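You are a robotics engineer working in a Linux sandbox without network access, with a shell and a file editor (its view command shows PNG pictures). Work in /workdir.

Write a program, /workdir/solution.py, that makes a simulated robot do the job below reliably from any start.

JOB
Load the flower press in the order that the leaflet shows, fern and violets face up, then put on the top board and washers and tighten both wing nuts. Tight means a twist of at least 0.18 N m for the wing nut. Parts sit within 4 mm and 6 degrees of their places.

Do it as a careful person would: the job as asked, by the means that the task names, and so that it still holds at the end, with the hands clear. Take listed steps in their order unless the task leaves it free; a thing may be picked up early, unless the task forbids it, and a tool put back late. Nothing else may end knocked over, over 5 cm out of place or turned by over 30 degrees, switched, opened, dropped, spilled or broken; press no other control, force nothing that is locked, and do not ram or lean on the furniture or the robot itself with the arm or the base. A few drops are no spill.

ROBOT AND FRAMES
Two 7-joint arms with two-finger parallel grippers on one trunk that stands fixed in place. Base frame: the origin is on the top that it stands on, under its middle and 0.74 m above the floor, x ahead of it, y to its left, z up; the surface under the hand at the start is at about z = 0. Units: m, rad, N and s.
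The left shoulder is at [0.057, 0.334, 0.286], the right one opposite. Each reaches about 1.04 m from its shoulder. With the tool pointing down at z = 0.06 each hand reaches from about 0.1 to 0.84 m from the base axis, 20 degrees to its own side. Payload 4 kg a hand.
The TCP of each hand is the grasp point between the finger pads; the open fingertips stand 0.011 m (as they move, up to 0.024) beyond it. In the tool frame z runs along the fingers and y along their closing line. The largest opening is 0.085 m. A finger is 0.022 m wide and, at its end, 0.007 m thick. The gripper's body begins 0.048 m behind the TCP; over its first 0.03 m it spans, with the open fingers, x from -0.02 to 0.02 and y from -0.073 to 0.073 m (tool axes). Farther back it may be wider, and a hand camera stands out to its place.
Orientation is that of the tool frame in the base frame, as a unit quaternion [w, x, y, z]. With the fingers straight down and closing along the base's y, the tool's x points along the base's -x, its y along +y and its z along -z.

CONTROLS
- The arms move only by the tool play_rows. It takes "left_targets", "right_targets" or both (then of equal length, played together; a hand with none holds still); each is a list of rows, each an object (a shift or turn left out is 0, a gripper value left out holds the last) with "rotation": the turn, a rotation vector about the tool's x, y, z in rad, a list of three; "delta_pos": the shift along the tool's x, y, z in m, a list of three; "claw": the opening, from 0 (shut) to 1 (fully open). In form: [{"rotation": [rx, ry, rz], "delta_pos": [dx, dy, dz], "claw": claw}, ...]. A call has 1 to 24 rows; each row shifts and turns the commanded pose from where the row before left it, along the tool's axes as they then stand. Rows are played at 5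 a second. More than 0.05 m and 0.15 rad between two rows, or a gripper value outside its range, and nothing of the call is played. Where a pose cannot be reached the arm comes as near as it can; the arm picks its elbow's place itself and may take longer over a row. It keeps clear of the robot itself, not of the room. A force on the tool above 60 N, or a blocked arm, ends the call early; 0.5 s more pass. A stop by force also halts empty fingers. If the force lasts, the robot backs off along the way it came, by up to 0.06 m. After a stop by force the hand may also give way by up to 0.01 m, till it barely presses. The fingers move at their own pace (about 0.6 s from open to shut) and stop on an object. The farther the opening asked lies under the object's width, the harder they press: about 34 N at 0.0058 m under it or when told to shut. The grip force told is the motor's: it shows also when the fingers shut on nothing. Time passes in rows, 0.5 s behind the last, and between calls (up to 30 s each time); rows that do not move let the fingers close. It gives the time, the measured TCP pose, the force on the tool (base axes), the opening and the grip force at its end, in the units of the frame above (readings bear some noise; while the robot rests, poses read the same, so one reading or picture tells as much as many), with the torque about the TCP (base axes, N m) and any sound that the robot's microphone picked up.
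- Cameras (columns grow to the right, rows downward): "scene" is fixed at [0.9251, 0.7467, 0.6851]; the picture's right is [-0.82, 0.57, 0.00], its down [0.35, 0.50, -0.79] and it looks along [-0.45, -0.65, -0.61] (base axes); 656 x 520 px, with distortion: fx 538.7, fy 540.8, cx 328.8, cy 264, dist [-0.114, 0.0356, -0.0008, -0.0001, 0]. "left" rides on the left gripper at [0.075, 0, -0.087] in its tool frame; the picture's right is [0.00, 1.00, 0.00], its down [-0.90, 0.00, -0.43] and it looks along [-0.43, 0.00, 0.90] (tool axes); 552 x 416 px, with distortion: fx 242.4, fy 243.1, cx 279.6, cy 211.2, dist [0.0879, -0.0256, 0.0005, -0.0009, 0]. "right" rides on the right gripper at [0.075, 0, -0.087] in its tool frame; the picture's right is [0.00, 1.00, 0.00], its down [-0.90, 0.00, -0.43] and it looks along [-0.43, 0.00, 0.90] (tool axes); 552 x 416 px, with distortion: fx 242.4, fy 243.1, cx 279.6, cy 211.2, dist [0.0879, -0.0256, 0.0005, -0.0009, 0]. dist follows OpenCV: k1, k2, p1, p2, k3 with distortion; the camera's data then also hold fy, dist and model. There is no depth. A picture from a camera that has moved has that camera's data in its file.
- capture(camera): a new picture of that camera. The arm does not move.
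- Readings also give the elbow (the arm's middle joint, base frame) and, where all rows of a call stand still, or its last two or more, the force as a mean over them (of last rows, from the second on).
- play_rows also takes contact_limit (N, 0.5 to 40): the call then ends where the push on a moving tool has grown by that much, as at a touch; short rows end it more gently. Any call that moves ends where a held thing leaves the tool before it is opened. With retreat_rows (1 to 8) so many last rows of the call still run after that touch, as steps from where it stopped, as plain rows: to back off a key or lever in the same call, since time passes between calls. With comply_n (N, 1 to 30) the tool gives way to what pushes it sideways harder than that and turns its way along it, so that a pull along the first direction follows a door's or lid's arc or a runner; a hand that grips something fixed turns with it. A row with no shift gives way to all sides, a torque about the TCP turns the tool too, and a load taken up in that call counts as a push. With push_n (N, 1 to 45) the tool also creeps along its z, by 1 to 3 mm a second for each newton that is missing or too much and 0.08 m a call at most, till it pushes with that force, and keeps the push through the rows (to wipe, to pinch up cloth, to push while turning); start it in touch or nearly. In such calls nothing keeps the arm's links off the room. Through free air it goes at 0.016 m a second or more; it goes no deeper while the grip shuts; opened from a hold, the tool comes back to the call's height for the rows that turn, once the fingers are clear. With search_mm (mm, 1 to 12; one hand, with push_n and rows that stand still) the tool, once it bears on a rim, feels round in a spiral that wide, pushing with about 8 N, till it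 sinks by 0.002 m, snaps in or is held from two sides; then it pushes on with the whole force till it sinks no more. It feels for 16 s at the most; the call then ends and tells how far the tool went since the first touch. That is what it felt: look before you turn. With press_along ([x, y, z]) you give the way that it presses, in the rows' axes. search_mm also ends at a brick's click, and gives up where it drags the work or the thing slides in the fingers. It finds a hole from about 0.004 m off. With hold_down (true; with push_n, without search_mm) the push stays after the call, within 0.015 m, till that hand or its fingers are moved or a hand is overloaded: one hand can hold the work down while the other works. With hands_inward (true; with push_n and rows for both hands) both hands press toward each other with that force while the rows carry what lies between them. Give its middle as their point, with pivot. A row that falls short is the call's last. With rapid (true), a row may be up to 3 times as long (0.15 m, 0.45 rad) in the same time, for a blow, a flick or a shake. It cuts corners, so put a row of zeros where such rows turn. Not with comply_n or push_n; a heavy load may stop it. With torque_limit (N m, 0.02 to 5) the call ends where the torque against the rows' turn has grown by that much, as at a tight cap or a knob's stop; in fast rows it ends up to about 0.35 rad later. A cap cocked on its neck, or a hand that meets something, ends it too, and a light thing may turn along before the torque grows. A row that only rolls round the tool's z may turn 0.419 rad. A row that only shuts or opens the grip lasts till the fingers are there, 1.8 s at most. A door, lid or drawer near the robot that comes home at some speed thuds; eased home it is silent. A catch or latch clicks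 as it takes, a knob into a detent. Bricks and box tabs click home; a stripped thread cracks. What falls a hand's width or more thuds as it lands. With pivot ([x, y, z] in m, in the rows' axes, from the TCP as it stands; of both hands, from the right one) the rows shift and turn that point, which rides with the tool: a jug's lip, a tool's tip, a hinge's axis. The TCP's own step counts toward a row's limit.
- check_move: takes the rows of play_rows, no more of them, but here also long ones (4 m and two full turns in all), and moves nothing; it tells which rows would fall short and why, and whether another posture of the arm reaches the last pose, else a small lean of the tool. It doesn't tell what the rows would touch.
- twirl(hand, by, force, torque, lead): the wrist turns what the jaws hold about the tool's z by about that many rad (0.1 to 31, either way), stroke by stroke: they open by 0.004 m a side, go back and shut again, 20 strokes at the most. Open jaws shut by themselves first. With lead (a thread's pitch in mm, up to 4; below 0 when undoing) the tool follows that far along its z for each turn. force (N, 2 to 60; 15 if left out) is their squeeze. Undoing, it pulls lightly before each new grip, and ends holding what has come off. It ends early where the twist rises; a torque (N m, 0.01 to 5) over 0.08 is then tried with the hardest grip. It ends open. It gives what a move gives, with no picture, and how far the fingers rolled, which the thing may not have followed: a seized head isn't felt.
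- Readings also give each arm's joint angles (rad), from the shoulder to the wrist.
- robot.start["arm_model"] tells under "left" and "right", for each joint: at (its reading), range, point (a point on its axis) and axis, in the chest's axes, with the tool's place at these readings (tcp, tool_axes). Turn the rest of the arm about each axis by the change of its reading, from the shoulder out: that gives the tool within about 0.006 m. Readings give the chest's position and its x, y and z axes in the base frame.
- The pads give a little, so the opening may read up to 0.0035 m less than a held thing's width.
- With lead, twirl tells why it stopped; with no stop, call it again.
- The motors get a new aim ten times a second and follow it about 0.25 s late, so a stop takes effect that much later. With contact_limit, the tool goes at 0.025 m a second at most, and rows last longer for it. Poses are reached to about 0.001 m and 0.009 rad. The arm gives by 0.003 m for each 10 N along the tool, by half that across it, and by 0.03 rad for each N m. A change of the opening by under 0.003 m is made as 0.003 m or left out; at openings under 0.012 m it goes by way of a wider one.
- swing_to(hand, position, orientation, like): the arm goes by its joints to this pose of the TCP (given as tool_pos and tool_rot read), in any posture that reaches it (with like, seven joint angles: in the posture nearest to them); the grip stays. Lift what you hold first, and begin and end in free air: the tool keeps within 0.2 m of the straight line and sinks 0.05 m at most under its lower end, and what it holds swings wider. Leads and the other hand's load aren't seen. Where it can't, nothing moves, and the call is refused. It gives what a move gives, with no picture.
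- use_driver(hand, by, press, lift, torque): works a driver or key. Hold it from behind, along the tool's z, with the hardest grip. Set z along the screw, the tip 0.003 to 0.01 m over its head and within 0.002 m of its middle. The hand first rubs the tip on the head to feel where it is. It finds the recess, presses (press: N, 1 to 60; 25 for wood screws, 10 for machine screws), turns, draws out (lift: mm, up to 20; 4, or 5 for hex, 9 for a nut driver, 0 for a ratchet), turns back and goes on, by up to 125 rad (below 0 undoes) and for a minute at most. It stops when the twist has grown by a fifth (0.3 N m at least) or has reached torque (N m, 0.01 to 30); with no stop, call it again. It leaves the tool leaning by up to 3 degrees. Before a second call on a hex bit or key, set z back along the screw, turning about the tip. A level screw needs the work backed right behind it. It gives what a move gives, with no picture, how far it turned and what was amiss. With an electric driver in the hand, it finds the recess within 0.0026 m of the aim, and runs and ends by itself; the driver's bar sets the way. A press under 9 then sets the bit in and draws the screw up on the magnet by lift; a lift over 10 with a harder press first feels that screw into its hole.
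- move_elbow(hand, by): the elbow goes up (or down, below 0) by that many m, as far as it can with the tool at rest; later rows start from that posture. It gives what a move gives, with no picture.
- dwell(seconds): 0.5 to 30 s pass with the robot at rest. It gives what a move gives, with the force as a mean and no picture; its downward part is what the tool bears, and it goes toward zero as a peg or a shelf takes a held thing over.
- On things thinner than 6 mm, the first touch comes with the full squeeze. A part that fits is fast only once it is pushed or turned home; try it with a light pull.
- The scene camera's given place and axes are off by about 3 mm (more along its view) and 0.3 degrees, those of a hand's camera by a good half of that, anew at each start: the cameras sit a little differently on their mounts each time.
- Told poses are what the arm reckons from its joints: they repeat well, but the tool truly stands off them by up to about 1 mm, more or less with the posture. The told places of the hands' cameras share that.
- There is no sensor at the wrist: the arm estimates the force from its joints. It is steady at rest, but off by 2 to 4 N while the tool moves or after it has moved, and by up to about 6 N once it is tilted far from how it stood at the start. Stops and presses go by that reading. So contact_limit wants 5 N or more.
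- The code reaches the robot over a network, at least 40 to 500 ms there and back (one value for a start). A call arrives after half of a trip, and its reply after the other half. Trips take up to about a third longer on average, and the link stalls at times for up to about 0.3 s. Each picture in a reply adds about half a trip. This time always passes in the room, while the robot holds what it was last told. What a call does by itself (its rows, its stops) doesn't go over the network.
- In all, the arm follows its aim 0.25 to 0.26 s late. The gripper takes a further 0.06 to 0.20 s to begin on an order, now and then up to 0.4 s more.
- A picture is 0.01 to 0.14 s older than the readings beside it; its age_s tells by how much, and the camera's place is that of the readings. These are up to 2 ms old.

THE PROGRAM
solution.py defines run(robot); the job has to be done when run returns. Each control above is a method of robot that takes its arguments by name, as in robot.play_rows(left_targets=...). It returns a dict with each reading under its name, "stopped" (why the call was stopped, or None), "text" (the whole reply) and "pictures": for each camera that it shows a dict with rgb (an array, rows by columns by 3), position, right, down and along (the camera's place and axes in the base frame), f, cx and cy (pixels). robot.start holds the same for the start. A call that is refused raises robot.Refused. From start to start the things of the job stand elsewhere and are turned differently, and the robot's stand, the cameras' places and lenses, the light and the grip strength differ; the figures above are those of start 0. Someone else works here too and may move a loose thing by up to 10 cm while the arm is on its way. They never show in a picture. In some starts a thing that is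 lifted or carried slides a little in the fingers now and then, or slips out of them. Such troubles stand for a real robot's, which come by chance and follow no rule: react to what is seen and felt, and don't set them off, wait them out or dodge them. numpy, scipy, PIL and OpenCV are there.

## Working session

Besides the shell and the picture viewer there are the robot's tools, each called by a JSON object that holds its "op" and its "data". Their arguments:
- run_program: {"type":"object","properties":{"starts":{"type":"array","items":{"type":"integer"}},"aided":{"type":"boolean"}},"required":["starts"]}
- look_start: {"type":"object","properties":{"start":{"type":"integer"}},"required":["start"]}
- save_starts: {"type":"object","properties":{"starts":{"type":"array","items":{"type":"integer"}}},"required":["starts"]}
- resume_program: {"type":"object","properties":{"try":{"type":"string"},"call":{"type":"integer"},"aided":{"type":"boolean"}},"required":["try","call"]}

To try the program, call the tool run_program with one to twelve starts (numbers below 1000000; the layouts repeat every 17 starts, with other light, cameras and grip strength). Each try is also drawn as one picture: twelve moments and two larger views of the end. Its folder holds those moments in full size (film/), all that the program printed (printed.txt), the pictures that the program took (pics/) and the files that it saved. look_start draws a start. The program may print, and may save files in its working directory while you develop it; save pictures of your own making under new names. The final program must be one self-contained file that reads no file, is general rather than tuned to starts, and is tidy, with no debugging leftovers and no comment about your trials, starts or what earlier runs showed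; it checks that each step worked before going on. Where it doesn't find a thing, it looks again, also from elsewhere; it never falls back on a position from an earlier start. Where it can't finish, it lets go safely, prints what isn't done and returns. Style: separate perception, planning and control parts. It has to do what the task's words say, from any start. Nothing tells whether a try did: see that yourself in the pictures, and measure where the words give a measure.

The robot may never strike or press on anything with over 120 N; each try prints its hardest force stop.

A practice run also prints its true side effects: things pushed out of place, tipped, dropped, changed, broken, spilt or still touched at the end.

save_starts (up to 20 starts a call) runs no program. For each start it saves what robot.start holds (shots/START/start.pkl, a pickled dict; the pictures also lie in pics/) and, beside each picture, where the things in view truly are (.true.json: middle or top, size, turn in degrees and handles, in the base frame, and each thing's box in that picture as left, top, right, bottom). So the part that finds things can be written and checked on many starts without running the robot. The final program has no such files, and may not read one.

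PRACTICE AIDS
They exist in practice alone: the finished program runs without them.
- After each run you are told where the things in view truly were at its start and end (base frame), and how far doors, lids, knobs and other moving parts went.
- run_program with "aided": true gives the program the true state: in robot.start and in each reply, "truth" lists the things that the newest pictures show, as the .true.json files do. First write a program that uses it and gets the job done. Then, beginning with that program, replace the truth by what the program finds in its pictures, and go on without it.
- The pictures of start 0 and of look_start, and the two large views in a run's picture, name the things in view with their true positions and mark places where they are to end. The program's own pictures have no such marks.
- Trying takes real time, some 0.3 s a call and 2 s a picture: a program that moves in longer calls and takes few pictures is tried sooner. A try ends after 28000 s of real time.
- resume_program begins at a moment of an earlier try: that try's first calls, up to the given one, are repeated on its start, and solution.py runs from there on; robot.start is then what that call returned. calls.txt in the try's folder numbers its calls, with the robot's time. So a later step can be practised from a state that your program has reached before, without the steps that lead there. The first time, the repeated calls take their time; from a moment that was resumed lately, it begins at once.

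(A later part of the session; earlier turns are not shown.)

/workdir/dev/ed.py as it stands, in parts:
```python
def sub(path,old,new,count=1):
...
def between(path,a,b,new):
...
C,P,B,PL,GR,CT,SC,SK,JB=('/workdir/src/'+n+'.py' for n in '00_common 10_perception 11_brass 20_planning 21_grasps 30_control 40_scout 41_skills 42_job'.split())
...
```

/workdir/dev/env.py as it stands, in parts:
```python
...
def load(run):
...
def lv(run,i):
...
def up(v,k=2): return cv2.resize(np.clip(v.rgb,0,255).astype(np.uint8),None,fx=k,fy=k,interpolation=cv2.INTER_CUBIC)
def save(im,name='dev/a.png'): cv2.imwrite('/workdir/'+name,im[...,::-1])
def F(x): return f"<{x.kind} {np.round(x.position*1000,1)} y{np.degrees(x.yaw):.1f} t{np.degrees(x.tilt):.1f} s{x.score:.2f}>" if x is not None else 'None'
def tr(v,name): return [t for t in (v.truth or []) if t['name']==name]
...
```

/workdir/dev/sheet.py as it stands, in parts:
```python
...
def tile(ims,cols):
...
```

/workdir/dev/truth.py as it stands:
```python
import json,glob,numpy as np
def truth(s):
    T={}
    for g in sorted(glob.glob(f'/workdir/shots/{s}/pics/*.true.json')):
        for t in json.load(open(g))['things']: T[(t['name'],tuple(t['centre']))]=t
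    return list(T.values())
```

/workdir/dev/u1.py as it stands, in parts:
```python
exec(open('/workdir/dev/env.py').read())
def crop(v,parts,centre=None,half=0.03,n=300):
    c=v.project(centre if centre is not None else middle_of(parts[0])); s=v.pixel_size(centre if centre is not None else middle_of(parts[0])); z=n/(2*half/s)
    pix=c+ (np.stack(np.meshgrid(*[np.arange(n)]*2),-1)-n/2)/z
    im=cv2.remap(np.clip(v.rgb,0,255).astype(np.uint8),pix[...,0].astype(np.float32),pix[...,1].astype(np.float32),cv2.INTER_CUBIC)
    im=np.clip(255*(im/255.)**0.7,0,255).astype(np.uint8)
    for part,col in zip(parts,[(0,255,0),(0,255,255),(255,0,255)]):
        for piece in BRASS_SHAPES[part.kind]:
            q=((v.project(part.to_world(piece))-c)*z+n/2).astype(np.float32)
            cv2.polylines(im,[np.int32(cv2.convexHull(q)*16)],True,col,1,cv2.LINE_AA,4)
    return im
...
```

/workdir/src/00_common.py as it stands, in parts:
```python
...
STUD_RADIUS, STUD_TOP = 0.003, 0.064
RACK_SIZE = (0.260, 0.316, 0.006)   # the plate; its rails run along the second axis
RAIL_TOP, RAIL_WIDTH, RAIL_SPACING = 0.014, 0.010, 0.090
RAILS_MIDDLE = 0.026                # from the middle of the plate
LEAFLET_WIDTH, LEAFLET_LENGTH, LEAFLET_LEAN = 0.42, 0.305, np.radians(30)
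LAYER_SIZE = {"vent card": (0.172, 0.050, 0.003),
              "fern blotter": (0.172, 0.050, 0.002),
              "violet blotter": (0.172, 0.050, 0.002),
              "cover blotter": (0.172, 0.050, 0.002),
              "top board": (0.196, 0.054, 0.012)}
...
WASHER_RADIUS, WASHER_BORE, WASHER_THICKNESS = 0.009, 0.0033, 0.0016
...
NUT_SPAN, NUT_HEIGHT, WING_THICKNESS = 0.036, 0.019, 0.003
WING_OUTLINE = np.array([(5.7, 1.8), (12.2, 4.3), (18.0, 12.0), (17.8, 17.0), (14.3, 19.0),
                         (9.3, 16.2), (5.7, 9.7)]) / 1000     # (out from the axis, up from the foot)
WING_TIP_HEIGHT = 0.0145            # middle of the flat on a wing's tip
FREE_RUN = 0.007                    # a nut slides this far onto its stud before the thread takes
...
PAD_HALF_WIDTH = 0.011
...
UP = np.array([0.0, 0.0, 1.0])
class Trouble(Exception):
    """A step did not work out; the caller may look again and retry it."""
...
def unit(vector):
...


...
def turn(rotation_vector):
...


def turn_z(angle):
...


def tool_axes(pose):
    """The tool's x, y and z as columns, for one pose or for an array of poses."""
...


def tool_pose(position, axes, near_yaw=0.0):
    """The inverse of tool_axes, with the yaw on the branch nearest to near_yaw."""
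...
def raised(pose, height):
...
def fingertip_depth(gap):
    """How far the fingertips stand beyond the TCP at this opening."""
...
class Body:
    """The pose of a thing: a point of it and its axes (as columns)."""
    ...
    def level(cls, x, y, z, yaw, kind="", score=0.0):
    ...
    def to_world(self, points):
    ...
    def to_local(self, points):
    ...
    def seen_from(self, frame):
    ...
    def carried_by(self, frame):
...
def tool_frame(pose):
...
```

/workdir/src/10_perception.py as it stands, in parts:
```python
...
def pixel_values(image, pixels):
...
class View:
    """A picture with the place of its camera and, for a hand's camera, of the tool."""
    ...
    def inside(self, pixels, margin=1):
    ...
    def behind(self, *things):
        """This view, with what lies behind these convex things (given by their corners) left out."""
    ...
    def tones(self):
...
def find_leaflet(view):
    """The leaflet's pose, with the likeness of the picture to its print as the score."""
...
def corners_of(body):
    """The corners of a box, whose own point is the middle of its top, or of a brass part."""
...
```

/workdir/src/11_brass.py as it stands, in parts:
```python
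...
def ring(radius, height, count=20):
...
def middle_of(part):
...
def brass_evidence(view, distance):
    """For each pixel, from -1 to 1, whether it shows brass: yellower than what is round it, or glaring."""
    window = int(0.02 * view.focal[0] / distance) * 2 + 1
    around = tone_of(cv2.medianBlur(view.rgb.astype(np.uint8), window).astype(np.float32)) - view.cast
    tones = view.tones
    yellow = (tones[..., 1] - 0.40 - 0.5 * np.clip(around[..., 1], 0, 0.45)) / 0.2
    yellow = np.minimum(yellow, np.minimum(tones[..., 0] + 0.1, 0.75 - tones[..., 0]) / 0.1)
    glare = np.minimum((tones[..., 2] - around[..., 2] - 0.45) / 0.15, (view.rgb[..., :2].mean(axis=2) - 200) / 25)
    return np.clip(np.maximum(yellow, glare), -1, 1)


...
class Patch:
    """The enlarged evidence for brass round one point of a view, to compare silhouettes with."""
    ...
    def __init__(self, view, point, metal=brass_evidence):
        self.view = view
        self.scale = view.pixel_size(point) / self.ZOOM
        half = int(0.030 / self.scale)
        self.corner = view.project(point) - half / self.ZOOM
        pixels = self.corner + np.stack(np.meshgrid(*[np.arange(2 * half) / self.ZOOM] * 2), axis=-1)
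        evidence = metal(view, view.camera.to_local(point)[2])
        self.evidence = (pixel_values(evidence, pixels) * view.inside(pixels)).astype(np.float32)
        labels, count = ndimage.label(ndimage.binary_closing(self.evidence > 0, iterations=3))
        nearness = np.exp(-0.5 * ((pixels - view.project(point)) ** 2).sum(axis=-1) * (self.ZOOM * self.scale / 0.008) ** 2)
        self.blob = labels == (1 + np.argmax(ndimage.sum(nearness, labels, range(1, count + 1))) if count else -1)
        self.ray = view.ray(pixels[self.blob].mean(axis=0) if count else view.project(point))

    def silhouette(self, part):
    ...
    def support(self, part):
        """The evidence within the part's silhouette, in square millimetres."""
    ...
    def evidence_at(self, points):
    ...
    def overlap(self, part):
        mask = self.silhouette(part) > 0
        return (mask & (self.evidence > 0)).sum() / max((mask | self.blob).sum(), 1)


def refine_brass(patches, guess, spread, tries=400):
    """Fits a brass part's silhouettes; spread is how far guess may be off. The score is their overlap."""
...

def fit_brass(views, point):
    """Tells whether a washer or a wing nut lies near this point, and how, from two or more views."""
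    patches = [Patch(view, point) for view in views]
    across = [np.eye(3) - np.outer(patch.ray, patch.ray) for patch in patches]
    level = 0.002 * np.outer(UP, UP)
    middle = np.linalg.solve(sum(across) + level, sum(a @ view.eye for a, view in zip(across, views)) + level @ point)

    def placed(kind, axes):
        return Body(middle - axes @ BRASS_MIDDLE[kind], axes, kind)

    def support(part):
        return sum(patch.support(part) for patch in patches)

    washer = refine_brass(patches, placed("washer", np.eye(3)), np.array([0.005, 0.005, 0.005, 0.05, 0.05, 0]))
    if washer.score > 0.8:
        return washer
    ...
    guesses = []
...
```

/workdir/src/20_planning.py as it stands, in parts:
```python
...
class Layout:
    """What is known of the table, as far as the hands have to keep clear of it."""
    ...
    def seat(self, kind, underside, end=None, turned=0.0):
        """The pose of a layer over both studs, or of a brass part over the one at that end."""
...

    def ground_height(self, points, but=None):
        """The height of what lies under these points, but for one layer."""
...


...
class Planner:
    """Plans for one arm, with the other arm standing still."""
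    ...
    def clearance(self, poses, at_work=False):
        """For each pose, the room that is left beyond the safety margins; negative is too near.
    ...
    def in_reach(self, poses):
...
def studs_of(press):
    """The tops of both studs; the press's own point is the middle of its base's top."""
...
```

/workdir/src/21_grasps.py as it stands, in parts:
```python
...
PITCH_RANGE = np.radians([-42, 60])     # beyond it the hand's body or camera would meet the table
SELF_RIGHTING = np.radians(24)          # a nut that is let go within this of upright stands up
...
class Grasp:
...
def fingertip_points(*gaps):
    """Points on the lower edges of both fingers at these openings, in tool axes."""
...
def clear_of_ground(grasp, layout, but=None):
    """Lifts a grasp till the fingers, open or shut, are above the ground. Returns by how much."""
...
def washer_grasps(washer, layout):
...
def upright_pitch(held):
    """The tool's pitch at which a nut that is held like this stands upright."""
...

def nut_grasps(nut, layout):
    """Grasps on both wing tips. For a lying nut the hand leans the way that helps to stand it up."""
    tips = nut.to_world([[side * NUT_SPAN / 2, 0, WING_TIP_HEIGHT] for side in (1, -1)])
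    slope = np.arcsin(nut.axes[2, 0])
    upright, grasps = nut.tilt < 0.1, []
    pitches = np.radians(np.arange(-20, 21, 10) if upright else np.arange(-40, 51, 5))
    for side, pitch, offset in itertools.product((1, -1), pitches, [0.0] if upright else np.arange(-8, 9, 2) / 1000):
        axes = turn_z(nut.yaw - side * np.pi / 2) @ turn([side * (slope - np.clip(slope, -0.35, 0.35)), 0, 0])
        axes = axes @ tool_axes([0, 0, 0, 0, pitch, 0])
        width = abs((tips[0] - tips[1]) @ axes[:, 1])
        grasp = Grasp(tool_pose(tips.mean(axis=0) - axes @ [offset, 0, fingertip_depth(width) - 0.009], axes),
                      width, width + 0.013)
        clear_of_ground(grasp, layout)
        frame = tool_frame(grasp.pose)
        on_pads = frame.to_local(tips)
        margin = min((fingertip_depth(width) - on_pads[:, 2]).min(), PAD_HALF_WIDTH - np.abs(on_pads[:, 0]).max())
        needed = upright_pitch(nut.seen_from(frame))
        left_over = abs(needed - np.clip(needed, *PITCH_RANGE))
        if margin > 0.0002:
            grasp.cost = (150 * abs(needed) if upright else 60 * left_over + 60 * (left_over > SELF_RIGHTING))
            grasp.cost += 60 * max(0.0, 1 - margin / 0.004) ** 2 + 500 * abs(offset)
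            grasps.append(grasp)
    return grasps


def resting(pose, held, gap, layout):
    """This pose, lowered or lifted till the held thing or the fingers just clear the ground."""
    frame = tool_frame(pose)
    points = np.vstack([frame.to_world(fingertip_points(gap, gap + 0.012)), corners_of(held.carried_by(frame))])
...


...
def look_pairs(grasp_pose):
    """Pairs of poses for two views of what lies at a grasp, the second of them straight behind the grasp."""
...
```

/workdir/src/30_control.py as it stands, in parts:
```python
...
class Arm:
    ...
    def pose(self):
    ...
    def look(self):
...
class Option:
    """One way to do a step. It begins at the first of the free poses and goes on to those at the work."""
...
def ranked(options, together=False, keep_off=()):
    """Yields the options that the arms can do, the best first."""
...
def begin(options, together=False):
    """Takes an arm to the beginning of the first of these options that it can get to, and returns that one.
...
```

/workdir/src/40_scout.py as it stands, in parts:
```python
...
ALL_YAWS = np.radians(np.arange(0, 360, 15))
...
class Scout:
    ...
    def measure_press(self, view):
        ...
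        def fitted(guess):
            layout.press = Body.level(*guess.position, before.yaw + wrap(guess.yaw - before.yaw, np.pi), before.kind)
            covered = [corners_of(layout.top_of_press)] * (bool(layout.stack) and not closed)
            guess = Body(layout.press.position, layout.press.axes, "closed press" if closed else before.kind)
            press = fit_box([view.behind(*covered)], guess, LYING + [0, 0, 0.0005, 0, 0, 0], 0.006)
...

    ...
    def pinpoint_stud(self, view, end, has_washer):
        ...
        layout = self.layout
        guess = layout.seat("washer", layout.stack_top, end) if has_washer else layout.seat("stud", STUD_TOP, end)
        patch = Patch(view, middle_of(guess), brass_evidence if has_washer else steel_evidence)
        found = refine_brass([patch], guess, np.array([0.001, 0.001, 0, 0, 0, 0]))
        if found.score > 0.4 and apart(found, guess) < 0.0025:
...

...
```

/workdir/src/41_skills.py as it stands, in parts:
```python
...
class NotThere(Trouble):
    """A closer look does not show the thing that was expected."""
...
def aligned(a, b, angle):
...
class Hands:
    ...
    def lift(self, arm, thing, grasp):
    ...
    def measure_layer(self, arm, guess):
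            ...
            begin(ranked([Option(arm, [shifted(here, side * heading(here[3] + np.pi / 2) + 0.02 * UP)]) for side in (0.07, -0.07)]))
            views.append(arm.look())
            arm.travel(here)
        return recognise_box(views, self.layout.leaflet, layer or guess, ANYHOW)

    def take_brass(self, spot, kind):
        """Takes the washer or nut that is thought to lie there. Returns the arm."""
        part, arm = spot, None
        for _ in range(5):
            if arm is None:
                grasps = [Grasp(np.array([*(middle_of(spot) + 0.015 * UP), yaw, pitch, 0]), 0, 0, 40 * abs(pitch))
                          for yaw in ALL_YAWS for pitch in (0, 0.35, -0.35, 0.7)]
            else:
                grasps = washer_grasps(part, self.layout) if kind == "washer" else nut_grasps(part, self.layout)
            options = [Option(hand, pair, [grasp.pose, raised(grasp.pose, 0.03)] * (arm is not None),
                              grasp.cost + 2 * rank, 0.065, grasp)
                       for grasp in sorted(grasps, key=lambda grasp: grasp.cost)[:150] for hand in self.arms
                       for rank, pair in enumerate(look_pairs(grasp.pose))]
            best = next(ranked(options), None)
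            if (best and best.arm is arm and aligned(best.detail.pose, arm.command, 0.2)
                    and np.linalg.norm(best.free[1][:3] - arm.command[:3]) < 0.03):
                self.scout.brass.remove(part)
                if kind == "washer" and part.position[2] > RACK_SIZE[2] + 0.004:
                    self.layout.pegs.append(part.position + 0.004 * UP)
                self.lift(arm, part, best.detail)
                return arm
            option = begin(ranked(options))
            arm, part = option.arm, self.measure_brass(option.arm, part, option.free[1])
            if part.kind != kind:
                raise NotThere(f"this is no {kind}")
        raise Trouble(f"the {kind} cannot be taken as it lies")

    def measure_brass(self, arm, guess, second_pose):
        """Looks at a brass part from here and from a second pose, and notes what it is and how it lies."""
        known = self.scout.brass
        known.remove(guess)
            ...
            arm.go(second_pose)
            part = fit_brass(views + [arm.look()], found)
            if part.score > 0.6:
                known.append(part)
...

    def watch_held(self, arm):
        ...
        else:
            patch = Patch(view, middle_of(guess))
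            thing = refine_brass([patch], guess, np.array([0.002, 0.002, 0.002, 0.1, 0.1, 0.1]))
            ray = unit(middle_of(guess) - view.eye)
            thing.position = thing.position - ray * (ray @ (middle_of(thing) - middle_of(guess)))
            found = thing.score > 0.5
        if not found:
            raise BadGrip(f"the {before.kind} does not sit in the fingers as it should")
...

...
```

View /workdir/dev/a.png

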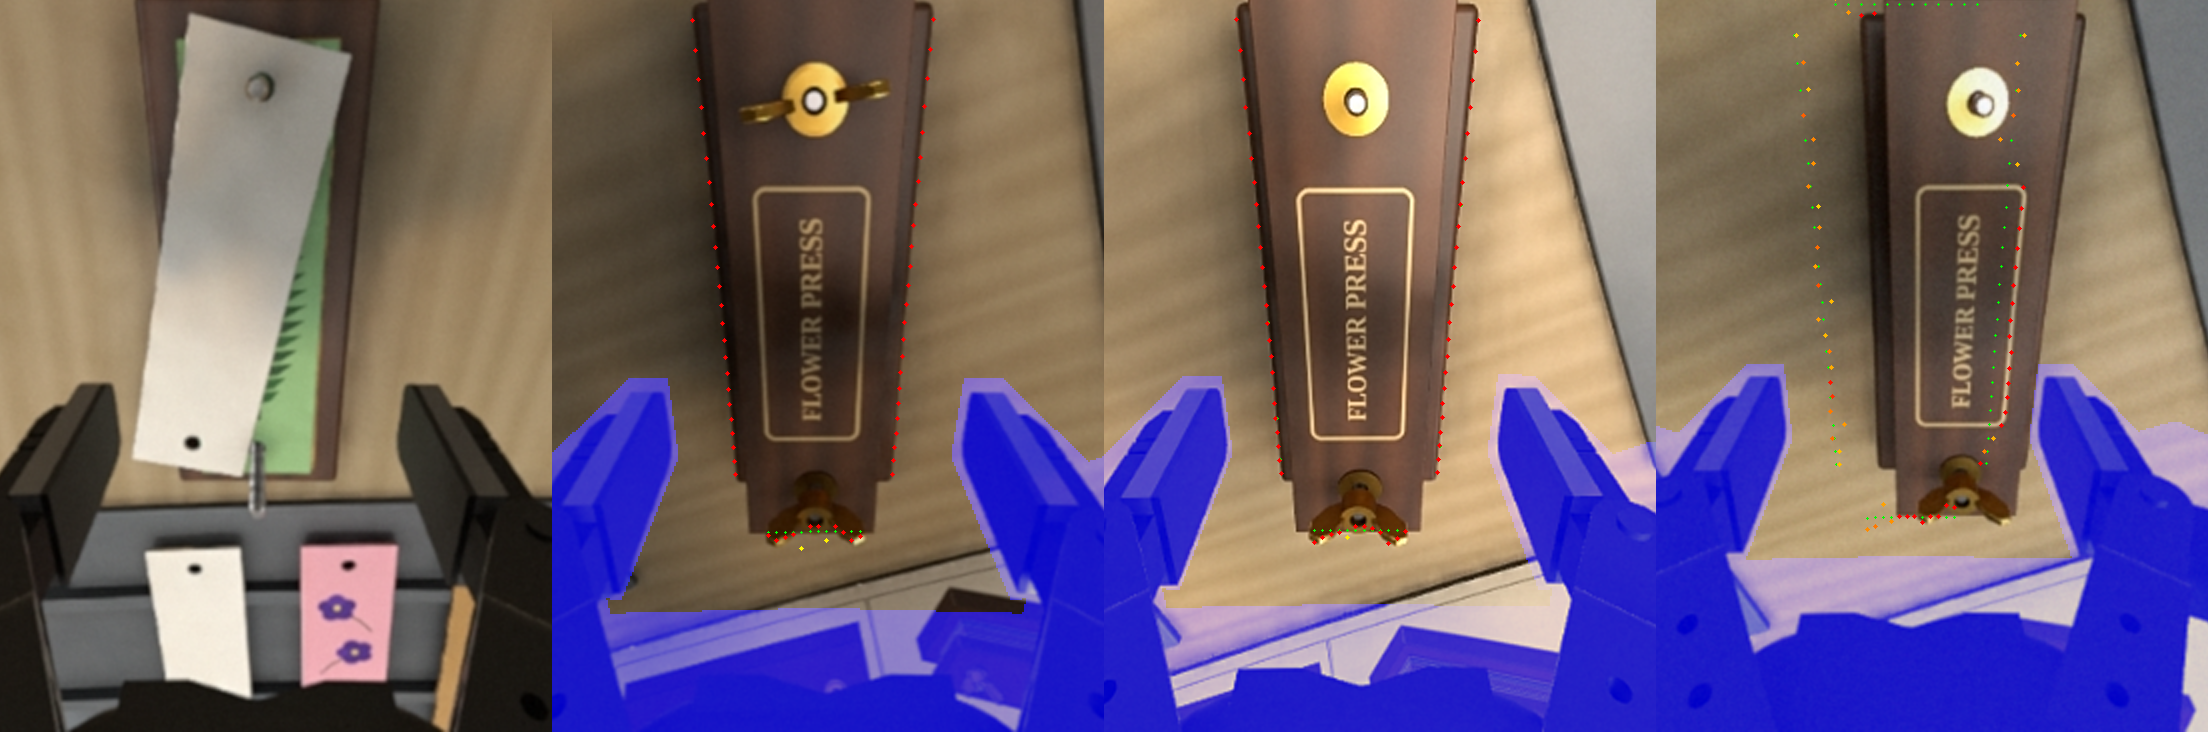

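```bash
cd /workdir && cat > dev/u2.py <<'E'
exec(open('/workdir/dev/u1.py').read().split("if __name__")[0])
def layout_of(s,stack=True):
    T=truth(s); L=Layout()
    t=[t for t in T if 'base' in t['name']][0]; L.press=Body.level(*t['centre'][:2],0.02,np.radians(t['yaw']),'press base')
    st=pickle.load(open(f'/workdir/shots/{s}/start.pkl','rb')); v=View(st['pictures']['scene']); L.leaflet=find_leaflet(v)
    for t in T:
        if 'rack' in t['name']:
            r=Body.level(*t['centre'][:2],RACK_SIZE[2],np.radians(t['yaw']),'rack')
            if sum(r.to_local(q['centre'])[0] for q in T if q['name'] in LAYER_SIZE and np.linalg.norm(r.position-q['centre'])<0.17)<0: r.axes=r.axes@turn_z(np.pi)
            L.racks.append(r)
    if stack: L.stack=['vent card','fern blotter','cover blotter','vent card','violet blotter','cover blotter','vent card','top board']
    return L
if __name__=='__main__':
  ims=[]
  for run,s,idx in (('014_start3',3,(62,63)),('014_start8',8,(88,89))):
    vs=[lv(run,i) for i in idx]; L=layout_of(s)
    t=min(tr(vs[1],'wing nut'),key=lambda t:np.linalg.norm(np.array(t['centre'])-vs[1].tool.position)); print(t)
    nut=fit_brass(vs,np.array(t['centre'])); print(F(nut),nut.axes, 'rack local',[r.to_local(nut.position)*1000 for r in L.racks])
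    ims+=[crop(v,[nut]) for v in vs]
    tips=nut.to_world([[side * NUT_SPAN / 2, 0, WING_TIP_HEIGHT] for side in (1, -1)]); print('tips',tips*1000,L.ground_height(tips))
    gs=sorted(nut_grasps(nut,L),key=lambda g:g.cost); print(len(gs))
    for g in gs[:8]:
        print(round(g.cost),g.pose[:3]*1000,np.degrees(g.pose[3:]),[(Planner(sd,L,[],0.065).in_reach(g.pose)[0],round(1000*Planner(sd,L,[],0.065).clearance(g.pose,True)[0],1)) for sd in (1,-1)])
  save(tile(ims,4))
E
python3 dev/u2.py
```

```text
{'name': 'wing nut', 'centre': [0.515, -0.403, 0.013], 'size': [0.036, 0.014, 0.019], 'yaw': 78.0, 'tilt': 90, 'foot_top_z': [0.001, 0.024]}
<wing nut [ 506.2 -400.9   13.3] y76.7 t93.4 s0.88> [[ 0.21 -0.02  0.98]
 [ 0.91 -0.36 -0.21]
 [ 0.36  0.93 -0.06]] rack local [array([677.06, -33.81,   7.26]), array([-100.49,  -51.38,    7.26])]
tips [[ 524.17 -387.53   18.85]
 [ 516.46 -420.24    5.95]] [0.01 0.01]
0
{'name': 'wing nut', 'centre': [0.215, -0.327, 0.007], 'size': [0.036, 0.014, 0.019], 'yaw': -93.0, 'tilt': 90, 'foot_top_z': [-0.005, 0.018]}
<wing nut [ 224.8 -327.1    7.7] y-92.3 t92.9 s0.92> [[-0.04 -0.06 -1.  ]
 [-0.96 -0.28  0.06]
 [-0.29  0.96 -0.05]] rack local [array([-137.43,  -74.89,    1.66]), array([670.48, 135.97,   1.66])]
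tips [[ 209.63 -343.57    1.77]
 [ 211.01 -309.1    12.08]] [0. 0.]
0
```

View /workdir/dev/a.png

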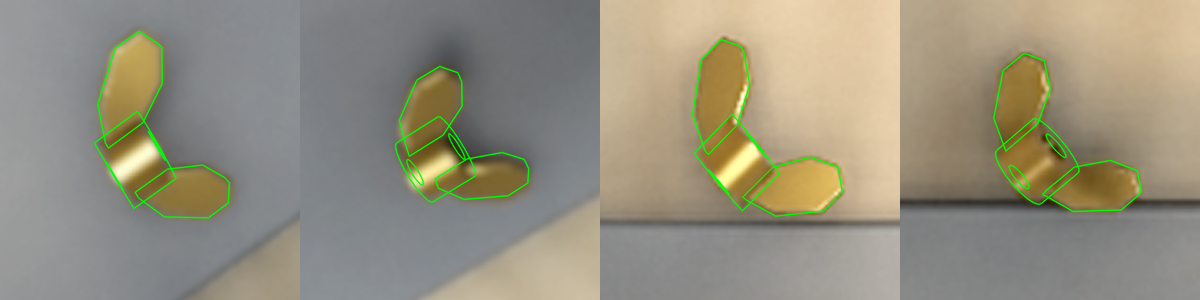

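```bash
cd /workdir && cat > dev/u3.py <<'E'
exec(open('/workdir/dev/u2.py').read().split("if __name__")[0])
vs=[lv('014_start8',i) for i in (88,89)]; L=layout_of(8)
nut=fit_brass(vs,np.array([0.215, -0.327, 0.007]))
tips = nut.to_world([[side * NUT_SPAN / 2, 0, WING_TIP_HEIGHT] for side in (1, -1)])
for pitch in (0,0.5):
    axes = turn_z(nut.yaw -  np.pi / 2) @ tool_axes([0, 0, 0, 0, pitch, 0])
    width = abs((tips[0] - tips[1]) @ axes[:, 1])
    g = Grasp(tool_pose(tips.mean(axis=0) - axes @ [0, 0, fingertip_depth(width) - 0.009], axes), width, width + 0.013)
    print(g.pose,width); print(clear_of_ground(g,L),g.pose, tool_frame(g.pose).to_local(tips)*1000, fingertip_depth(width))
    p=tool_frame(g.pose).to_world(fingertip_points(width)); print(L.ground_height(p)*1000, L.racks[0].to_local(p)[::4]*1000)
E
python3 dev/u3.py
```

```text
Traceback (most recent call last):
  File "/workdir/dev/u3.py", line 1, in <module>
    exec(open('/workdir/dev/u2.py').read().split("if __name__")[0])
    ~~~~^^^^^^^^^^^^^^^^^^^^^^^^^^^^^^^^^^^^^^^^^^^^^^^^^^^^^^^^^^^
  File "<string>", line 1
    exec(open('/workdir/dev/u1.py').read().split("
                                                 ^
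SyntaxError: unterminated string literal (detected at line 1)
```

```bash
cd /workdir && python3 - <<'E'
a=open('dev/u1.py').read(); b=open('dev/u2.py').read()
crop=a[a.index('def crop'):a.index("if __name__")]
lay=b[b.index('def layout_of'):b.rindex("if __name__")]
open('dev/env.py','a').write(crop+lay)
s=open('dev/u3.py').read().split('\n',1)[1]
open('dev/u3.py','w').write("exec(open('/workdir/dev/env.py').read())\n"+s)
E
python3 dev/u3.py
```

```text
[ 0.21 -0.33  0.02  3.1  -0.   -0.  ] 0.03449298068691879
0.008375776887894065 [ 0.21 -0.33  0.03  3.1  -0.   -0.  ] [[  0.    17.25  27.53]
 [ -0.   -17.25  17.23]] 0.023003111847737137
[0. 0. 0. 0. 0. 0. 0. 0. 0. 0. 0. 0. 0. 0. 0. 0. 0. 0. 0. 0. 0. 6. 0. 6. 6. 6. 6. 6. 6. 6.] [[-167.22  -67.72    0.3 ]
 [-176.77  -76.54   25.3 ]
 [-167.11  -82.59   12.3 ]
 [-152.3   -83.89   12.3 ]
 [-136.73  -39.58    0.3 ]
 [-134.42  -52.41    0.3 ]
 [-124.86  -43.59   25.3 ]
 [-119.61  -53.71   12.3 ]]
[ 0.2  -0.33  0.02  3.1   0.5  -0.  ] 0.03449298068691879
0.011862545260975167 [ 0.2  -0.33  0.03  3.1   0.5  -0.  ] [[ -8.16  17.25  28.94]
 [ -3.22 -17.25  19.89]] 0.023003111847737137
[0. 0. 0. 0. 0. 0. 0. 0. 0. 0. 0. 0. 0. 0. 0. 0. 0. 0. 0. 0. 0. 6. 0. 6. 6. 6. 6. 6. 6. 6.] [[-163.38  -71.88   -0.39]
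 [-181.06  -71.89   21.55]
 [-168.08  -81.53   15.42]
 [-154.19  -81.84   20.69]
 [-132.89  -43.74   -0.39]
 [-131.49  -55.58    4.89]
 [-130.07  -37.95   26.83]
 [-121.5   -51.66   20.69]]
```

```bash
cd /workdir && cat > dev/u4.py <<'E'
exec(open('/workdir/dev/env.py').read())
ims=[]
for run,s,i,end in (('014_start5',5,95,1),('014_start5',5,96,1),('014_start5',5,109,0),('014_start5',5,110,0),('014_start8',8,99,1),('014_start5',5,58,1),('014_start5',5,86,0),('014_start5',5,96,0)):
    v=lv(run,i); L=layout_of(s); L.press=v.press
    kind='washer' if i in(58,86) else 'wing nut'
    if kind == "washer": guesses = [L.seat(kind, L.stack_top, end)]
    else: guesses = [L.seat(kind, height, end, turned) for turned in ALL_YAWS[:12] for height in (STUD_TOP - FREE_RUN - 0.001, L.stack_top + WASHER_THICKNESS + 0.001)]
    patch = Patch(v, middle_of(guesses[0])); guess = max(guesses, key=patch.support)
    part = refine_brass([patch], guess, np.array([0.0005, 0.0005, 0.002, 0, 0, 0.2 * (kind != "washer")]))
    wings = part.to_world([[side * 0.014, 0, 0.012] for side in (1, -1)])
    print(i,F(part),patch.evidence_at(wings),[t for t in tr(v,kind) if np.linalg.norm(part.position-t['centre'])<0.03])
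    ims.append(crop(v,[part]))
    ims.append(cv2.resize(np.dstack([(patch.evidence*127+128).astype(np.uint8)]*3),(300,300)))
save(tile(ims,4))
E
python3 dev/u4.py
```

```text
95 <wing nut [391.1  59.4  56.3] y-157.3 t0.0 s0.69> [-0.21  0.34] [{'name': 'wing nut', 'centre': [0.391, 0.06, 0.066], 'size': [0.036, 0.014, 0.019], 'yaw': 24.0, 'tilt': 0, 'foot_top_z': [0.056, 0.075]}]
96 <wing nut [391.   59.3  56.2] y-156.4 t0.0 s0.71> [1. 1.] [{'name': 'wing nut', 'centre': [0.391, 0.06, 0.066], 'size': [0.036, 0.014, 0.019], 'yaw': 24.0, 'tilt': 0, 'foot_top_z': [0.056, 0.075]}]
109 <wing nut [445.2 -74.1  56.9] y-148.7 t0.0 s0.72> [1. 1.] [{'name': 'wing nut', 'centre': [0.445, -0.073, 0.066], 'size': [0.036, 0.014, 0.019], 'yaw': -148.0, 'tilt': 0, 'foot_top_z': [0.056, 0.075]}]
110 <wing nut [444.9 -73.8  58.3] y-147.9 t0.0 s0.68> [1. 1.] [{'name': 'wing nut', 'centre': [0.445, -0.073, 0.066], 'size': [0.036, 0.014, 0.019], 'yaw': -148.0, 'tilt': 0, 'foot_top_z': [0.056, 0.075]}]
99 <wing nut [402.1  49.6  57.2] y-162.0 t0.0 s0.72> [-0.04  1.  ] [{'name': 'wing nut', 'centre': [0.402, 0.05, 0.066], 'size': [0.036, 0.014, 0.019], 'yaw': 18.0, 'tilt': 0, 'foot_top_z': [0.056, 0.075]}]
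58 <washer [391.   58.8  50.4] y112.3 t0.0 s0.72> [-1.    0.63] [{'name': 'washer', 'centre': [0.39, 0.06, 0.049], 'size': [0.018, 0.018, 0.002], 'yaw': -55.0, 'tilt': 0, 'foot_top_z': [0.048, 0.05]}]
86 <washer [446.5 -74.4  49.9] y112.2 t0.0 s0.73> [-0.97  0.65] [{'name': 'washer', 'centre': [0.446, -0.073, 0.049], 'size': [0.018, 0.018, 0.002], 'yaw': -3.0, 'tilt': 0, 'foot_top_z': [0.048, 0.05]}]
96 <wing nut [445.2 -73.8  56. ] y156.8 t0.0 s0.48> [-1. -1.] []
```

View /workdir/dev/a.png

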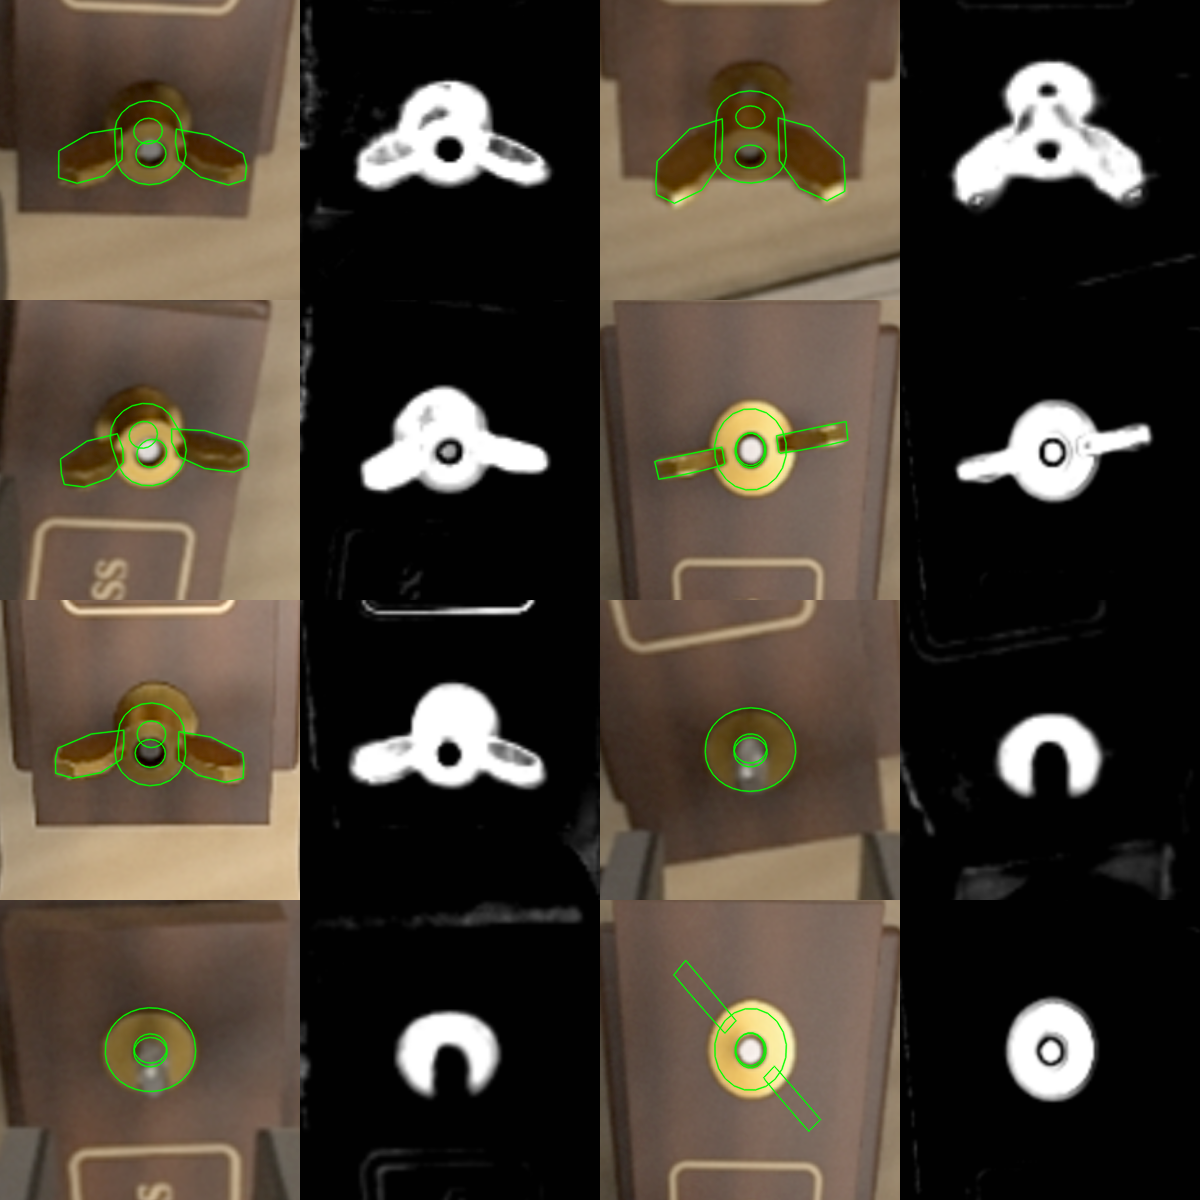

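```bash
cd /workdir && cat dev/ed.py && cat > /tmp/e1.py <<'E'
exec(open('/workdir/dev/ed.py').read())
sub(B,"np.minimum(tones[..., 0] + 0.1, 0.75 - tones[..., 0]) / 0.1)","np.minimum(tones[..., 0] + 0.1, 0.9 - tones[..., 0]) / 0.1)")
sub(B,"""        self.evidence = (pixel_values(evidence, pixels) * view.inside(pixels)).astype(np.float32)
""","""        self.seen = view.inside(pixels) & (pixel_values(view.hidden, pixels) == 0)
        self.evidence = (pixel_values(evidence, pixels) * self.seen).astype(np.float32)
""")
sub(B,"""        mask = self.silhouette(part) > 0
        return (mask & (self.evidence > 0)).sum() / max((mask | self.blob).sum(), 1)
""","""        mask = (self.silhouette(part) > 0) & self.seen
        return (mask & (self.evidence > 0)).sum() / max((mask | self.blob & self.seen).sum(), 1)
""")
sub(B,"def fit_brass(views, point):",'''def follow_brass(view, guess):
    """A held brass part in one view, which tells nothing of its distance; a turn counts only if it is plain."""
    patch = Patch(view, middle_of(guess))
    slid, turned = (refine_brass([patch], guess, np.repeat([0.003, spread], 3)) for spread in (0.0, 0.25))
    part = turned if patch.support(turned) > patch.support(slid) + 25 else slid
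    ray = unit(middle_of(guess) - view.eye)
    part.position = part.position - ray * (ray @ (middle_of(part) - middle_of(guess)))
    return part


def fit_brass(views, point):''')
between(SK,"            patch = Patch(view, middle_of(guess))\n            thing = refine","            found = thing.score > 0.5\n",
"""            washers = [corners_of(self.layout.seat("washer", self.layout.stack_top, end)) for end in (0, 1)]
            thing = follow_brass(view.behind(*washers * (before.kind == "wing nut")), guess)
""")
sub(SK,"""        wings = part.to_world([[side * 0.014, 0, 0.012] for side in (1, -1)])
        has_wings = kind == "washer" or patch.evidence_at(wings).min() > 0
""","""        wings = part.to_world([[(side * out, 0, up) for out, up in (WING_OUTLINE[2:5] * 0.9)] for side in (1, -1)])
        has_wings = kind == "washer" or patch.evidence_at(wings).mean(axis=1).min() > -0.2
""")
sub(SC,"""            covered = [corners_of(layout.top_of_press)] * (bool(layout.stack) and not closed)
""","""            covered = layout.nut_spaces() if closed else [corners_of(layout.top_of_press)] * bool(layout.stack)
""")
sub(SC,"""        guess = layout.seat("washer", layout.stack_top, end) if has_washer else layout.seat("stud", STUD_TOP, end)
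        patch = Patch(view, middle_of(guess), brass_evidence if has_washer else steel_evidence)
""","""        guess = stud = layout.seat("stud", STUD_TOP, end)
        if has_washer:
            guess = layout.seat("washer", layout.stack_top, end)
            patch = Patch(view.behind(corners_of(stud)), middle_of(guess))
        else:
            patch = Patch(view, middle_of(stud), steel_evidence)
""")
sub(PL,"    def ground_height(self, points, but=None):",'''    def nut_spaces(self):
        """The corners of the space that a wing nut takes up on each stud, however it is turned."""
        space = np.vstack([ring(WASHER_RADIUS, self.stack_top - STUD_TOP), ring(NUT_SPAN / 2, NUT_HEIGHT - FREE_RUN)])
        return [stud + space for stud in studs_of(self.press)]

    def settled(self, part, eye):
        """A brass part as seen from eye, put level if it nearly is, and moved along the ray onto what bears it."""
        part = Body(part.position, turn_z(part.yaw) if part.tilt < 0.15 else part.axes, part.kind, part.score)
        corners = corners_of(part)
        gaps = [(corners[:, 2] - self.ground_height(corners)).min()]
        gaps += [part.position[2] - PEG_COLLAR] * (part.kind == "washer")
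        gap, ray = min(gaps, key=abs), middle_of(part) - eye
        part.position = part.position - ray * gap / ray[2] * (abs(gap) < 0.0035)
        return part

    def ground_height(self, points, but=None):''')
sub(C,"RAILS_MIDDLE = 0.026                # from the middle of the plate\n","RAILS_MIDDLE = 0.026                # from the middle of the plate\nPEG_COLLAR = 0.0142                 # the height at which a washer lies on its peg\n")
sub(SK,"""            part = fit_brass(views + [arm.look()], found)
""","""            views.append(arm.look())
            part = self.layout.settled(fit_brass(views, found), views[1].eye)
""")
between(GR,"def nut_grasps(nut, layout):","def resting(",'''def nut_grasps(nut, layout):
    """Grasps on both wing tips. For a lying nut the hand leans the way that helps to stand it up."""
    slope, upright = np.arcsin(nut.axes[2, 0]), nut.tilt < 0.1
    pitches = np.radians(np.arange(-20, 21, 10) if upright else np.arange(-40, 51, 10))
    rolls = [0.0] if upright else slope - np.clip(slope, -0.35, 0.35) + np.sign(slope) * np.array([0.0, 0.17])
    offsets = [0.0] if upright else np.arange(-9, 10, 1.5) / 1000
    grasps = []
    for side, pitch, roll, offset in itertools.product((1, -1), pitches, rolls, offsets):
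        axes = turn_z(nut.yaw - side * np.pi / 2) @ turn([side * roll, 0, 0]) @ tool_axes([0, 0, 0, 0, pitch, 0])
        outer_edge = np.clip(5 * side * axes[:, 1] @ nut.axes[:, 1], -1, 1) * WING_THICKNESS / 2
        tips = nut.to_world([[s * NUT_SPAN / 2, s * outer_edge, WING_TIP_HEIGHT] for s in (1, -1)])
        width = abs((tips[0] - tips[1]) @ axes[:, 1])
        depth = fingertip_depth(width)
        grasp = Grasp(tool_pose(tips.mean(axis=0) - axes @ [offset, 0, depth - 0.009], axes), width, width + 0.011)
        clear_of_ground(grasp, layout)
        frame = tool_frame(grasp.pose)
        on_pads = frame.to_local(tips)
        margin = min(depth - on_pads[:, 2].max(), PAD_HALF_WIDTH - np.abs(on_pads[:, 0]).max())
        needed = upright_pitch(nut.seen_from(frame))
        left_over = abs(needed - np.clip(needed, *PITCH_RANGE))
        if margin > 0.0003:
            grasp.cost = 150 * abs(needed) if upright else 60 * left_over + 60 * (left_over > SELF_RIGHTING)
            grasp.cost += 60 * max(0.0, 1 - margin / 0.004) ** 2 + 500 * abs(offset)
            grasps.append(grasp)
    return grasps


''')
between(SK,"    def take_brass(self, spot, kind):","    def measure_brass(",'''    def take_brass(self, spot, kind):
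        """Takes the washer or nut that is thought to lie there. Returns the arm."""
        looks = [np.array([*(middle_of(spot) + 0.015 * UP), yaw, pitch, 0])
                 for yaw in ALL_YAWS for pitch in (0, 0.35, -0.35, 0.7)]
        option = begin(ranked([Option(arm, pair, cost=40 * abs(look[4]) + 2 * rank, gap=0.065) for look in looks
                               for arm in self.arms for rank, pair in enumerate(look_pairs(look))]))
        part = spot
        for _ in range(4):
            arm, part = option.arm, self.measure_brass(option.arm, part, option.free[1])
            if part.kind != kind:
                raise NotThere(f"this is no {kind}")
            grasps = washer_grasps(part, self.layout) if kind == "washer" else nut_grasps(part, self.layout)
            options, at_hand = [], []
            for grasp in sorted(grasps, key=lambda grasp: grasp.cost)[:150]:
                work, pairs = [grasp.pose, raised(grasp.pose, 0.03)], look_pairs(grasp.pose)
                options += [Option(hand, pair, work, grasp.cost + 2 * rank, 0.065)
                            for hand in self.arms for rank, pair in enumerate(pairs)]
                if aligned(grasp.pose, arm.command, 0.2) and np.linalg.norm((pairs[0][1] - arm.command)[:3]) < 0.03:
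                    at_hand.append(Option(arm, [], work, grasp.cost - 15, grasp.opening, grasp))
            best = next(ranked(options + at_hand), None)
            if best in at_hand:
                self.scout.brass.remove(part)
                if kind == "washer" and part.position[2] > RACK_SIZE[2] + 0.004:
                    self.layout.pegs.append(part.position + 0.004 * UP)
                self.lift(arm, part, best.detail)
                return arm
            option = begin(ranked(options))
        raise Trouble(f"the {kind} cannot be taken as it lies")

''')
E
python3 /tmp/e1.py; python3 dev/lint.py
cat > dev/u5.py <<'E'
exec(open('/workdir/dev/env.py').read())
for run,s,idx in (('014_start5',5,(48,49,50,51,56,57,80,82,85,91,92,93,94,101,102,103,104,107,108)),('014_start8',8,(95,96,97,98))):
  first=None
  for i in idx:
    v=lv(run,i); L=layout_of(s); L.press=v.press
    if i in (48,80,91,101,95): first=v.held
    guess=first.carried_by(v.tool)
    w=v.behind(*[corners_of(L.seat('washer',L.stack_top,e)) for e in (0,1)]*(first.kind!='washer'))
    patch = Patch(w, middle_of(guess))
    slid, turned = (refine_brass([patch], guess, np.repeat([0.003, spread], 3)) for spread in (0.0, 0.25))
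    p=follow_brass(w,guess)
    print(i,F(p.seen_from(v.tool)),'gain',round(patch.support(turned)-patch.support(slid),1), round(patch.support(slid)))
    if i in (92,102,96):
        end=int(np.argmin([np.linalg.norm(q-guess.position) for q in studs_of(L.press)])); g=L.seat('washer',L.stack_top,end)
        pa=Patch(v.behind(corners_of(p),corners_of(L.seat('stud',STUD_TOP,end))),middle_of(g)); print('    pin',F(g),F(refine_brass([pa],g,np.array([0.001,0.001,0,0,0,0]))))
E
python3 dev/u5.py
```

```text
def sub(path,old,new,count=1):
    s=open(path).read(); assert s.count(old)>=1,(path,old[:60]); open(path,'w').write(s.replace(old,new,count))
def between(path,a,b,new):
    s=open(path).read(); i=s.index(a); j=s.index(b,i+1) if b else len(s); open(path,'w').write(s[:i]+new+s[j:])
C,P,B,PL,GR,CT,SC,SK,JB=('/workdir/src/'+n+'.py' for n in '00_common 10_perception 11_brass 20_planning 21_grasps 30_control 40_scout 41_skills 42_job'.split())
TR='/workdir/dev/trace.py'
undefined set()
unused {'THREAD_PITCH', 'ROW_ROLL'}
unknown attrs {'turn_tight'}
long lines 17
48 <washer [-0.1  0.5 18.2] y-180.0 t179.1 s0.96> gain 0.5 145
49 <washer [-0.1  0.6 18.2] y-180.0 t178.9 s0.94> gain 0.8 136
50 <washer [-0.9  0.5 17.7] y-180.0 t179.2 s0.92> gain 2.5 142
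51 <washer [-0.9  0.5 17.7] y-180.0 t180.0 s0.93> gain 1.6 144
56 <washer [-0.9  0.5 17.6] y180.0 t179.4 s0.93> gain 0.9 149
57 <washer [-1.1  0.7 17.5] y-180.0 t179.6 s0.86> gain 3.7 128
80 <washer [-0.7  0.5 19.3] y-180.0 t179.6 s0.96> gain 0.0 143
82 <washer [-0.7  0.5 19.3] y-180.0 t179.4 s0.92> gain 0.5 147
85 <washer [-0.5  0.5 19.4] y-180.0 t179.2 s0.77> gain 0.7 90
91 <wing nut [ 0.3  0.3 28.2] y-89.8 t179.8 s0.95> gain -7.1 317
92 <wing nut [ 0.4  0.4 28.3] y-89.8 t179.1 s0.95> gain -9.5 306
    pin <washer [391.2  59.1  48.2] y112.2 t0.0 s0.00> <washer [390.7  59.4  48.2] y112.2 t0.0 s0.78>
93 <wing nut [ 0.6  0.4 28.4] y-89.8 t180.0 s0.91> gain -10.3 259
94 <wing nut [ 0.5  0.3 28.4] y-89.8 t180.0 s0.90> gain 4.2 194
101 <wing nut [-2.3  0.6 28.6] y90.3 t169.9 s0.93> gain -4.7 267
102 <wing nut [-1.8  0.1 28.9] y90.3 t169.9 s0.88> gain 5.7 252
    pin <washer [445.2 -74.1  48.2] y112.0 t0.0 s0.00> <washer [444.3 -73.4  48.2] y112.0 t0.0 s0.91>
103 <wing nut [-1.9  0.1 28.9] y90.3 t169.8 s0.89> gain 7.7 216
104 <wing nut [-2.2  0.3 28.7] y90.3 t169.8 s0.90> gain -1.7 228
107 <wing nut [-2.  -0.2 28.8] y90.3 t169.8 s0.87> gain 6.5 201
108 <wing nut [-1.9  0.3 28.9] y90.3 t169.9 s0.90> gain 4.2 164
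95 <wing nut [-2.3  0.5 28.5] y-90.0 t169.9 s0.86> gain -2.2 270
96 <wing nut [-2.1  0.5 28.6] y-90.0 t169.9 s0.92> gain -4.5 251
    pin <washer [401.8  49.6  48.2] y109.9 t0.0 s0.00> <washer [402.3  50.7  48.2] y109.9 t0.0 s0.95>
97 <wing nut [-2.2  0.3 28.5] y-90.0 t169.9 s0.93> gain -1.2 197
98 <wing nut [-2.   0.3 28.7] y-90.0 t169.9 s0.86> gain 9.3 175
```

```bash
cd /workdir && python3 dev/u2.py 2>&1 | grep -v "^ \[" | cut -c1-170; tail -5 runs/014_start5/calls.txt; grep -n "325\.[0-9]\|326\.[0-9]\|617\.[0-9]" runs/014_start5/calls.txt | head
```

```text
{'name': 'wing nut', 'centre': [0.515, -0.403, 0.013], 'size': [0.036, 0.014, 0.019], 'yaw': 78.0, 'tilt': 90, 'foot_top_z': [0.001, 0.024]}
<wing nut [ 506.2 -400.9   13.3] y76.7 t93.4 s0.88> [[ 0.21 -0.02  0.98]
tips [[ 524.17 -387.53   18.85]
52
46 [ 526.77 -405.63   31.38] [167.54 -39.99   1.25] [(np.False_, np.float64(3.4)), (np.True_, np.float64(19.9))]
46 [ 530.7  -406.49   29.9 ] [-12.13  49.99  -1.49] [(np.False_, np.float64(-21.4)), (np.False_, np.float64(14.1))]
58 [ 526.77 -405.63   31.38] [-12.46  39.99  -1.25] [(np.False_, np.float64(3.4)), (np.True_, np.float64(19.9))]
66 [ 518.05 -403.62   32.06] [167.08 -20.     1.02] [(np.False_, np.float64(26.7)), (np.True_, np.float64(26.7))]
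67 [ 519.42 -403.94   32.06] [167.08 -20.     1.02] [(np.False_, np.float64(26.7)), (np.True_, np.float64(26.7))]
71 [ 515.43 -402.99   31.24] [166.9  -10.     0.97] [(np.False_, np.float64(27.4)), (np.True_, np.float64(27.4))]
76 [ 513.99 -402.66   31.24] [166.9  -10.     0.97] [(np.False_, np.float64(27.4)), (np.True_, np.float64(27.4))]
78 [ 516.87 -403.33   31.24] [166.9  -10.     0.97] [(np.False_, np.float64(27.4)), (np.True_, np.float64(27.4))]
{'name': 'wing nut', 'centre': [0.215, -0.327, 0.007], 'size': [0.036, 0.014, 0.019], 'yaw': -93.0, 'tilt': 90, 'foot_top_z': [-0.005, 0.018]}
<wing nut [ 224.8 -327.1    7.7] y-92.3 t92.9 s0.92> [[-0.04 -0.06 -1.  ]
tips [[ 209.63 -343.57    1.77]
68
37 [ 203.6  -328.2    28.79] [-10.37 -39.31 -12.63] [(np.True_, np.float64(-4.4)), (np.False_, np.float64(-91.8))]
38 [ 199.62 -327.42   27.34] [166.31  49.03  14.95] [(np.True_, np.float64(-24.1)), (np.False_, np.float64(-98.0))]
45 [ 200.58 -327.65   27.34] [166.31  49.03  14.95] [(np.True_, np.float64(-23.7)), (np.False_, np.float64(-97.4))]
47 [ 207.17 -328.63   29.5 ] [ -7.87 -29.52 -11.21] [(np.True_, np.float64(16.7)), (np.False_, np.float64(-98.1))]
49 [ 203.6  -328.2    28.79] [169.63  39.31  12.63] [(np.True_, np.float64(-4.4)), (np.False_, np.float64(-91.8))]
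52 [ 208.47 -328.81   29.5 ] [ -7.87 -29.52 -11.21] [(np.True_, np.float64(17.2)), (np.False_, np.float64(-98.2))]
56 [ 211.1  -328.93   29.45] [ -5.81 -19.7  -10.35] [(np.True_, np.float64(18.0)), (np.False_, np.float64(-91.3))]
60 [ 212.51 -329.07   29.45] [ -5.81 -19.7  -10.35] [(np.True_, np.float64(17.8)), (np.False_, np.float64(-91.1))]
496 635.8 s play_rows
497 636.2 s capture
498 637.2 s check_move
499 638.2 s play_rows
500 638.6 s capture
217:217 325.8 s play_rows
218:218 326.1 s capture
219:219 326.8 s check_move
472:472 617.0 s play_rows
473:473 617.3 s capture
```

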